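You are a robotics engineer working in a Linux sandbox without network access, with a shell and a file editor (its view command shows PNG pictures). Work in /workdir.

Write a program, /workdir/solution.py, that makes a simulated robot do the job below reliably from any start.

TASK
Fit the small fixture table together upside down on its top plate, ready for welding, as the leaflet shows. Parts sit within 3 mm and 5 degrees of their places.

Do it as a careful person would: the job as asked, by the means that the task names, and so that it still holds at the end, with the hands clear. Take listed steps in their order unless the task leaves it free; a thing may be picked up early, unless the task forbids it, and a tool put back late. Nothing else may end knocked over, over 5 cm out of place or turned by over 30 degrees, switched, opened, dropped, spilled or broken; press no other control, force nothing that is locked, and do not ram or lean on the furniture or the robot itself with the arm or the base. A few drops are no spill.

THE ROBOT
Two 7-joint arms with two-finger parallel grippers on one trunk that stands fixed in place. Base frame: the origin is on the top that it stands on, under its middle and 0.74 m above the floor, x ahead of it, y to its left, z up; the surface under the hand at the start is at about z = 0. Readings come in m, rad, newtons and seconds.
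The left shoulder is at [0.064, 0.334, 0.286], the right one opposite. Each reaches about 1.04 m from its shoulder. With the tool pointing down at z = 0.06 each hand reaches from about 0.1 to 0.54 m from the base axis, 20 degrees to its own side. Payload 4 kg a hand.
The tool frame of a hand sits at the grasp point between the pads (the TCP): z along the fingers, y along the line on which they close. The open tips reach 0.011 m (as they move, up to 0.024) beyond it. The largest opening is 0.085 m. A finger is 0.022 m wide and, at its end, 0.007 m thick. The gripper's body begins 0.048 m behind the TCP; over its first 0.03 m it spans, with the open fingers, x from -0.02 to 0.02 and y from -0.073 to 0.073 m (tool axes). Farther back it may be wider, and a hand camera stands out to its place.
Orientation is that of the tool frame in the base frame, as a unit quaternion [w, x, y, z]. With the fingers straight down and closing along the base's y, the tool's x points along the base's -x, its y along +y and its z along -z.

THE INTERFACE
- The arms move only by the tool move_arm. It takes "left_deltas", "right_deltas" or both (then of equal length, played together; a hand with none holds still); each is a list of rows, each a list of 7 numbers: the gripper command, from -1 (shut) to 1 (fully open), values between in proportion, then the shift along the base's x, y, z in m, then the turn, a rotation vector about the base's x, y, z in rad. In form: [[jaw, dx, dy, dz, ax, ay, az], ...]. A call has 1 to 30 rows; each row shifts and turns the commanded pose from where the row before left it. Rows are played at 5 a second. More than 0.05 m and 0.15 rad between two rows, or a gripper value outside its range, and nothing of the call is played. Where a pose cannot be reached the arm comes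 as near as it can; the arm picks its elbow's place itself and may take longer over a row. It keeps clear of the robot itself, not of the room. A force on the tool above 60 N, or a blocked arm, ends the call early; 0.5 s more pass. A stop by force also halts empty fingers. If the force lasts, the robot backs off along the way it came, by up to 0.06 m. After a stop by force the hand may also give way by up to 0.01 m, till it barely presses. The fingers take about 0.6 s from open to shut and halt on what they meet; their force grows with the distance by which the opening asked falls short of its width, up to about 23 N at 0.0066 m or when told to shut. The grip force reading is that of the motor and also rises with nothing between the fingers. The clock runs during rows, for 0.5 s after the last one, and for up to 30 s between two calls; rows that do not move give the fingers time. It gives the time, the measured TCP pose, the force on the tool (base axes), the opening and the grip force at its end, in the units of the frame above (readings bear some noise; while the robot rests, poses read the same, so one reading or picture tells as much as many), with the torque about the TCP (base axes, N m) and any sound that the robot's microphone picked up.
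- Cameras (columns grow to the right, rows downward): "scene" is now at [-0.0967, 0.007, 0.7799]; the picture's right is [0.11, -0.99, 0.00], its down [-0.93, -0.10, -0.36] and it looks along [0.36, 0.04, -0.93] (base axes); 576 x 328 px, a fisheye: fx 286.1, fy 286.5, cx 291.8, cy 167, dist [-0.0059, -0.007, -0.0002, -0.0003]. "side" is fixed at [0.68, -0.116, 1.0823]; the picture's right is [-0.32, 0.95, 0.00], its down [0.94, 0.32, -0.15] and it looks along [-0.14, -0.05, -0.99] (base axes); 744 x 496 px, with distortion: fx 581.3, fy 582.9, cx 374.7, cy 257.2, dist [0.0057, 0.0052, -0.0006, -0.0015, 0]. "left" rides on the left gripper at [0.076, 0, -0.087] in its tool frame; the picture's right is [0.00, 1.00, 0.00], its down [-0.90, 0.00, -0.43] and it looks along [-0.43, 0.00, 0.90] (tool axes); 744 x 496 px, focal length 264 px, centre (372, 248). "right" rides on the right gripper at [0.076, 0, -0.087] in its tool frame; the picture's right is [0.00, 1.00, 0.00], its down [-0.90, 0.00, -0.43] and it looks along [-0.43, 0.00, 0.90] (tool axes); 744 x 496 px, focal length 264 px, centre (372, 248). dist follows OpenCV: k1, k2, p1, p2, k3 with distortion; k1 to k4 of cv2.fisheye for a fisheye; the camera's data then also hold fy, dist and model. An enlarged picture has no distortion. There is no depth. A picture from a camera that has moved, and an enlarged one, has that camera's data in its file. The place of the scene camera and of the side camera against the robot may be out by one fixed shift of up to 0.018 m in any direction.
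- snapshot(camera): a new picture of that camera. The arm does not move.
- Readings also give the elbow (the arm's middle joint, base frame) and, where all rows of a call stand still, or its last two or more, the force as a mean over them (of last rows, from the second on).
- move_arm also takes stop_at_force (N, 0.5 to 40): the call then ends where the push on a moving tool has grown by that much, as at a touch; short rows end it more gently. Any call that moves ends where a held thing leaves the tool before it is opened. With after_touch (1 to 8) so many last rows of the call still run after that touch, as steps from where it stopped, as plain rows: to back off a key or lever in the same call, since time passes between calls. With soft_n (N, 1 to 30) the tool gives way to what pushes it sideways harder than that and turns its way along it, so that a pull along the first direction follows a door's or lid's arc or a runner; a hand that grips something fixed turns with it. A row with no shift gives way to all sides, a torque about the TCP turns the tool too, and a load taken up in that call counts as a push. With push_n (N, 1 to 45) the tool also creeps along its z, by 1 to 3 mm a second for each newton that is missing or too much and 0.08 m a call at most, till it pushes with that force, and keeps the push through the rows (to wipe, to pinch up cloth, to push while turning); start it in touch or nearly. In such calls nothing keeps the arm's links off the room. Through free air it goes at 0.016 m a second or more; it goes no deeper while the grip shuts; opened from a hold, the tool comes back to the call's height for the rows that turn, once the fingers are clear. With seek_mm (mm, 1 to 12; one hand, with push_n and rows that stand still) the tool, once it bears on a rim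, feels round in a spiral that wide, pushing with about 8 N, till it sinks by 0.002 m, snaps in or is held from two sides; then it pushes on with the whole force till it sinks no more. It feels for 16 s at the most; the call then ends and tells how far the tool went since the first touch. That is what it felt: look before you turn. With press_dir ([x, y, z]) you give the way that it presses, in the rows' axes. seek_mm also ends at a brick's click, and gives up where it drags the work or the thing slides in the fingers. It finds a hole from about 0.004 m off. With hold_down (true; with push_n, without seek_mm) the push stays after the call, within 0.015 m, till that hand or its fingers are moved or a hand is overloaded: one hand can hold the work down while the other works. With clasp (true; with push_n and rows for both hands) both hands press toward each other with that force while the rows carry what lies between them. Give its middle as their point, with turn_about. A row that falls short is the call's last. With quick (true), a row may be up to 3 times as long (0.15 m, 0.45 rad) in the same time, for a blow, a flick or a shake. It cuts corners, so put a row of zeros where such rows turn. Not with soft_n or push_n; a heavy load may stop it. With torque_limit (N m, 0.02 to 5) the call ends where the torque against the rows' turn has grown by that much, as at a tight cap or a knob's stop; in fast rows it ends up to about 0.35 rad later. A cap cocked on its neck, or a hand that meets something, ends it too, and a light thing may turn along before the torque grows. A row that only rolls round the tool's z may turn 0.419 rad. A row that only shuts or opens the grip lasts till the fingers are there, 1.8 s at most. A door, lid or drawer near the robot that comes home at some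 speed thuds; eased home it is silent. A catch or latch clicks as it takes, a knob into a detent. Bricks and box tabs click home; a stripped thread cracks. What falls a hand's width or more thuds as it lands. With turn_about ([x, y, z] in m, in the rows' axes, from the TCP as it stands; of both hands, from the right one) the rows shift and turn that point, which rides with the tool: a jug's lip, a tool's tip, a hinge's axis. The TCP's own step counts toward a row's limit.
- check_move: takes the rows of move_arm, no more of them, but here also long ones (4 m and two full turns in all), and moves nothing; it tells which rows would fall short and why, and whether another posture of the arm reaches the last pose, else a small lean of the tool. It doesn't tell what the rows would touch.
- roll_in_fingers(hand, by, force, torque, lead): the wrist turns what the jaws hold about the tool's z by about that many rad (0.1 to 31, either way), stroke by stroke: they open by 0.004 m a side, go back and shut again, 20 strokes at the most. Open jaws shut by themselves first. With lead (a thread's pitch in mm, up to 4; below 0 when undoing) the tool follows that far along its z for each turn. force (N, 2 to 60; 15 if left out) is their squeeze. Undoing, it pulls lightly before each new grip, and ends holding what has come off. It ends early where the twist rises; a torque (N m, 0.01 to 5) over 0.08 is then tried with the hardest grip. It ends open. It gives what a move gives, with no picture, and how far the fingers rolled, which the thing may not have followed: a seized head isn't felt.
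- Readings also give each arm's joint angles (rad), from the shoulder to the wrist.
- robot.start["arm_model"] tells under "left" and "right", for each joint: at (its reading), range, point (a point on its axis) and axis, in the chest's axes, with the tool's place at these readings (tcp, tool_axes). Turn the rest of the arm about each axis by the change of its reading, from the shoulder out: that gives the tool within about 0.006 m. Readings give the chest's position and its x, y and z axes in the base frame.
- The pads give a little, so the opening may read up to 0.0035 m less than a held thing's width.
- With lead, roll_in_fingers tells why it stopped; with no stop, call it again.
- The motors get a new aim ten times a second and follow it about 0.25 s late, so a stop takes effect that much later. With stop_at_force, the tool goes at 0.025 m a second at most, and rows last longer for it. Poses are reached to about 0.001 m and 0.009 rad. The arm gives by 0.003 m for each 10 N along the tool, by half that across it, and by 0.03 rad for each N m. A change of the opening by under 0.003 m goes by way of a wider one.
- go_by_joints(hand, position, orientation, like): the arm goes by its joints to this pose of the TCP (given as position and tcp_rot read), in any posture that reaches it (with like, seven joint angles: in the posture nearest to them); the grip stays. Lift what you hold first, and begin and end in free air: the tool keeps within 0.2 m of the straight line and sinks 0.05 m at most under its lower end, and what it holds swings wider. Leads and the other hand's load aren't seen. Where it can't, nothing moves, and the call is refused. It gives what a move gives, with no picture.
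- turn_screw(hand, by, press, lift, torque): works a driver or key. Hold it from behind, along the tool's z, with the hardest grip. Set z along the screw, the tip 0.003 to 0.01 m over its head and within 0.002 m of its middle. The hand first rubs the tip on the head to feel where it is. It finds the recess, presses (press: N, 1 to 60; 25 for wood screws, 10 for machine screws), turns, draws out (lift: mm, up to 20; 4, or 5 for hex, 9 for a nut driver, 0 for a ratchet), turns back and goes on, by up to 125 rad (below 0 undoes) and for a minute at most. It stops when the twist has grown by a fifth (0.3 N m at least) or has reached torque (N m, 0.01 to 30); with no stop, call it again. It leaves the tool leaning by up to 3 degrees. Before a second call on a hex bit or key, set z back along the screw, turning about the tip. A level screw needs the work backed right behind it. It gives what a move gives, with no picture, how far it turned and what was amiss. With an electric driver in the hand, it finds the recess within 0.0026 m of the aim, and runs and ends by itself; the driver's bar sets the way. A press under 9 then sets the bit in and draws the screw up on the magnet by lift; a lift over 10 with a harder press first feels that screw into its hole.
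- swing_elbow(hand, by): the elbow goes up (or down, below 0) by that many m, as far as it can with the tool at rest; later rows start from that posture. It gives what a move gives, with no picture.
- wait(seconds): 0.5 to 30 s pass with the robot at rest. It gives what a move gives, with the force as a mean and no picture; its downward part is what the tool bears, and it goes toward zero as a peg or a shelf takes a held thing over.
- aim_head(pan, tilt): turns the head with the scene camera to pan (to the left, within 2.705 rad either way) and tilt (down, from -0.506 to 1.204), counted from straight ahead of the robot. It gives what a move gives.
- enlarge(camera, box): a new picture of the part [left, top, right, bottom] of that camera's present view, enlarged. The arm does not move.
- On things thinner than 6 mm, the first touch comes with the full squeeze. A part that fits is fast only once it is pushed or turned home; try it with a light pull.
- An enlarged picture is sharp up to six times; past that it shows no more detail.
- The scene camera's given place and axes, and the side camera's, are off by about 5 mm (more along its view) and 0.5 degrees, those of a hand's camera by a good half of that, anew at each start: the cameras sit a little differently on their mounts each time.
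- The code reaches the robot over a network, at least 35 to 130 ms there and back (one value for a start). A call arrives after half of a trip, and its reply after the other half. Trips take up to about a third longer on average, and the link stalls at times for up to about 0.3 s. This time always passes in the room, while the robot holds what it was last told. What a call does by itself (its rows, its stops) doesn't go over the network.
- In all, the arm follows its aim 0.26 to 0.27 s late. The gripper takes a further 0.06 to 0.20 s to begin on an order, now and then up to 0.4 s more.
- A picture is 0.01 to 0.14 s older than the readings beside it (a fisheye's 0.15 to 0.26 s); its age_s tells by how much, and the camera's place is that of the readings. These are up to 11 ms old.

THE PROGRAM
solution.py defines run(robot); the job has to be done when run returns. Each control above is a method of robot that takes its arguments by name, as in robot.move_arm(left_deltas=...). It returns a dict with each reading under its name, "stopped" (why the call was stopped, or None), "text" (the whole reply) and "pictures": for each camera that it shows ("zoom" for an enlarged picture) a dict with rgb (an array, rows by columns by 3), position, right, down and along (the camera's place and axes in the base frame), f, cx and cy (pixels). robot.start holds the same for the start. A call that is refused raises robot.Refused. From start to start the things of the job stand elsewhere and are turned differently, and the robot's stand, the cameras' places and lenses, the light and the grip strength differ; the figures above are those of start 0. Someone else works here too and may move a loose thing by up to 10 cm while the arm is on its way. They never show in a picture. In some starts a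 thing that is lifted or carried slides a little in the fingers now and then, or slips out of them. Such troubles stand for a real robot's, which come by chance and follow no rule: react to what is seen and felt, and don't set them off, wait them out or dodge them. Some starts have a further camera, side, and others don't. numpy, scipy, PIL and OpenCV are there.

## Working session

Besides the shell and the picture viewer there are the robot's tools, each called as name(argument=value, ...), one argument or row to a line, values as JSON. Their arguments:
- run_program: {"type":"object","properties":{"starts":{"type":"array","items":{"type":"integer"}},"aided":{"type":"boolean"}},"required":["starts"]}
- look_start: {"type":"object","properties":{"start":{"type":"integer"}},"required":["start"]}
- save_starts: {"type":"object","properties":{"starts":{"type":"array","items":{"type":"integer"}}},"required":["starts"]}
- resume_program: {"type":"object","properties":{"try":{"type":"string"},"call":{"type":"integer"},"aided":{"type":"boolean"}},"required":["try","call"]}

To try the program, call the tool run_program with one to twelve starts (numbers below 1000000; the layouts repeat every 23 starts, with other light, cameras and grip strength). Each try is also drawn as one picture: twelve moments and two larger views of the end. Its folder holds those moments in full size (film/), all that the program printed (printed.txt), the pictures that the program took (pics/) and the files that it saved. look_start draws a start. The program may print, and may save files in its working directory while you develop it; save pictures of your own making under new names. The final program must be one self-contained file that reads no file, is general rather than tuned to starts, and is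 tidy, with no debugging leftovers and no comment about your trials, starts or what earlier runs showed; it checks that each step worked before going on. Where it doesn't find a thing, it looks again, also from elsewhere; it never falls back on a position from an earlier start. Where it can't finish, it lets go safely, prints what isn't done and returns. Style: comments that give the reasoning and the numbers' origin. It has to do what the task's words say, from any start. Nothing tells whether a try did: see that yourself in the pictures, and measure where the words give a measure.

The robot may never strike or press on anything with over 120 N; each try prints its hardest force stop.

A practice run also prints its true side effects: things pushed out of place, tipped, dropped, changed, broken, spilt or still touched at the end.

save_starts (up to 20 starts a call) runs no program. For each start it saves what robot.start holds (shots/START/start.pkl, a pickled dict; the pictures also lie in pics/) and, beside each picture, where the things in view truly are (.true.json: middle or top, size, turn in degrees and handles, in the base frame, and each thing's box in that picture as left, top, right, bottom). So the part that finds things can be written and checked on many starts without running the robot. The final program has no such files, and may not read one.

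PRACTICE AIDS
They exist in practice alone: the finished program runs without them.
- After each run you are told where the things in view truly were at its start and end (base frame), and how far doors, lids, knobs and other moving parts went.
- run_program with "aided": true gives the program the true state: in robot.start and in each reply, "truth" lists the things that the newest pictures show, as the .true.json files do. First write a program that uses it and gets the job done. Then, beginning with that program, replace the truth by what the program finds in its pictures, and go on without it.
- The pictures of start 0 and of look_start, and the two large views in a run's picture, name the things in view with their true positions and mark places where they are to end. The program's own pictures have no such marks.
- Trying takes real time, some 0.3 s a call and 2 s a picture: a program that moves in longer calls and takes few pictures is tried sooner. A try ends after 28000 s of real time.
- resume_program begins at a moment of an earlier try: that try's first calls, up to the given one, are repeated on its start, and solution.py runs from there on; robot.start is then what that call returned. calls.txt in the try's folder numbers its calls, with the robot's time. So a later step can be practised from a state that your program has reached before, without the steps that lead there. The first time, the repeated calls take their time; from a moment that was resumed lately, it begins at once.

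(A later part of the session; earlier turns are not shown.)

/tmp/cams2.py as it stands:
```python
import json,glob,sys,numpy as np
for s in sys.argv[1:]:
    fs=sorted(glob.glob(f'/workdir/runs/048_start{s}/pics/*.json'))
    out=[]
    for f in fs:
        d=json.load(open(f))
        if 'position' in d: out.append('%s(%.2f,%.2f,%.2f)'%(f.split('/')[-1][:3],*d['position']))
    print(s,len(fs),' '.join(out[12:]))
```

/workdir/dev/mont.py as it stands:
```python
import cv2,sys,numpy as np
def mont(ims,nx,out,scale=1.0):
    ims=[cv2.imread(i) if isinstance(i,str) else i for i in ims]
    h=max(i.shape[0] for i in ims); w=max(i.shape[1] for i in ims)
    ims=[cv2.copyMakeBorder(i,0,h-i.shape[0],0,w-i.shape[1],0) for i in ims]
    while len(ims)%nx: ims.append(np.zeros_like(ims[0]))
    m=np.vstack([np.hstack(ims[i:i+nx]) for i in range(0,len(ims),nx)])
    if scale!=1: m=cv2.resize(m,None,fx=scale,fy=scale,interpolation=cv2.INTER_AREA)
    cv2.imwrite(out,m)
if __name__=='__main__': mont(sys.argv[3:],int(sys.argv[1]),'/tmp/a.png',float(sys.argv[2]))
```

View /workdir/runs/048_start94/film.png

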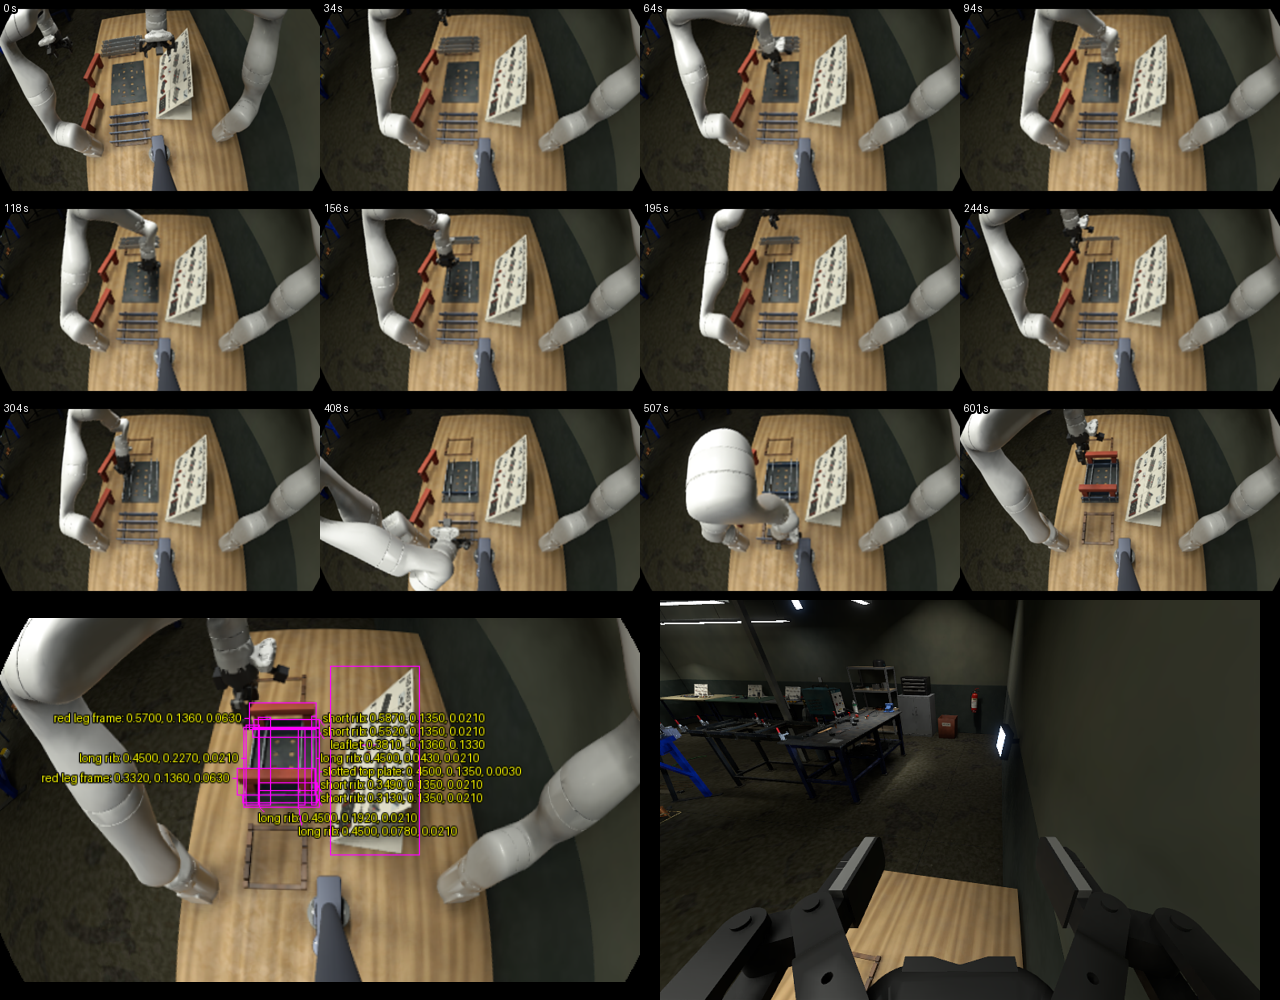

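```bash
cd /workdir; python /tmp/cams2.py 87 96 | cut -c650-; sed -n 316,330p runs/048_start96/calls.txt; python dev/mont.py 2 0.8 runs/048_start87/pics/325_left.png runs/048_start93/pics/193_left.png runs/048_start94/pics/330_left.png runs/048_start96/pics/364_left.png
```

```text
(0.39,0.10,0.33) 313(0.58,0.33,0.38) 325(0.48,0.31,0.40) 330(0.52,0.44,0.29) 334(0.51,0.24,0.29) 338(0.58,0.33,0.38) 348(0.33,0.06,0.28) 359(0.39,0.10,0.33) 365(0.51,0.16,0.33) 369(0.34,0.34,0.36) 378(0.57,0.04,0.26) 390(0.51,0.16,0.33) 394(0.39,0.10,0.33)
(0.57,0.32,0.38) 311(0.33,0.06,0.27) 323(0.39,0.10,0.33) 327(0.51,0.16,0.33) 332(0.34,0.26,0.36) 342(0.57,0.04,0.25) 356(0.51,0.16,0.33) 360(0.39,0.10,0.33) 364(0.45,0.16,0.40)
316 424.8 s move_arm
317 425.9 s wait
318 425.9 s snapshot
319 426.0 s check_move
320 427.4 s move_arm
321 428.5 s wait
322 428.6 s snapshot
323 430.0 s check_move
324 431.3 s move_arm
325 432.4 s wait
326 432.5 s snapshot
327 434.0 s move_arm
```

View /tmp/a.png

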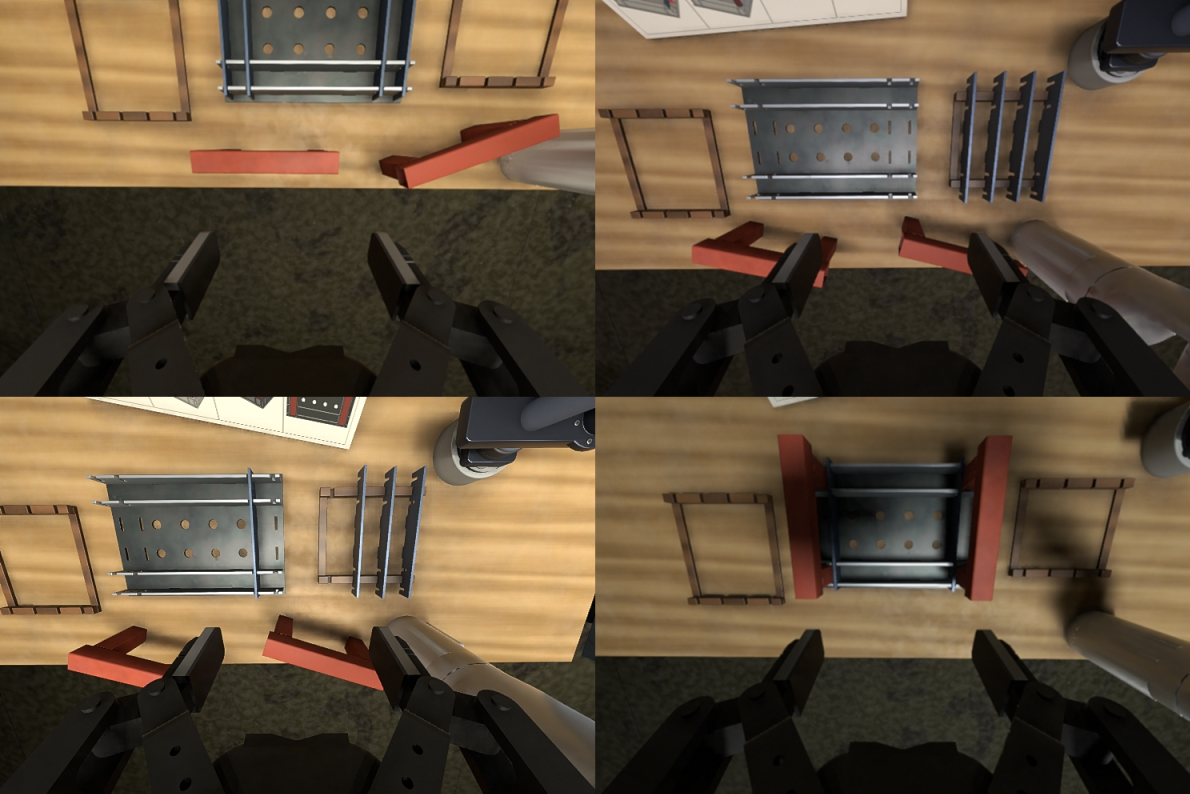

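```bash
cd /workdir; python - <<'E'
import glob
for s,pic in ((87,'325'),(93,'193'),(94,'330')):
    d=f'runs/048_start{s}'
    names=[f.split('/')[-1][:3] for f in sorted(glob.glob(d+'/pics/*_left.png'))][1:]
    k=names.index(pic); L=[l.split() for l in open(d+'/calls.txt')]
    snaps=[i for i,l in enumerate(L) if l[-1]=='snapshot']
    print(s,' '.join(l[1]+':'+l[-1] for l in L[snaps[k-1]:snaps[k]+1]))
E
awk 'length>120' solution.py | wc -l; grep -c "_log\|pickle" solution.py
```

```text
87 349.4:snapshot 349.6:check_move 350.9:move_arm 353.5:move_arm 354.6:move_arm 355.4:move_arm 355.8:check_move 357.8:move_arm 358.9:move_arm 359.0:check_move 361.6:move_arm 362.6:wait 362.6:snapshot
93 218.0:snapshot 219.4:check_move 220.8:move_arm 223.2:move_arm 224.4:move_arm 225.6:move_arm 225.7:check_move 227.8:move_arm 229.0:move_arm 229.1:check_move 230.9:move_arm 232.0:wait 232.1:snapshot
94 368.8:snapshot 370.2:check_move 372.5:move_arm 374.9:move_arm 376.1:move_arm 378.1:move_arm 378.3:check_move 380.3:move_arm 381.8:move_arm 381.9:check_move 383.9:move_arm 385.1:wait 385.2:snapshot
0
0
```

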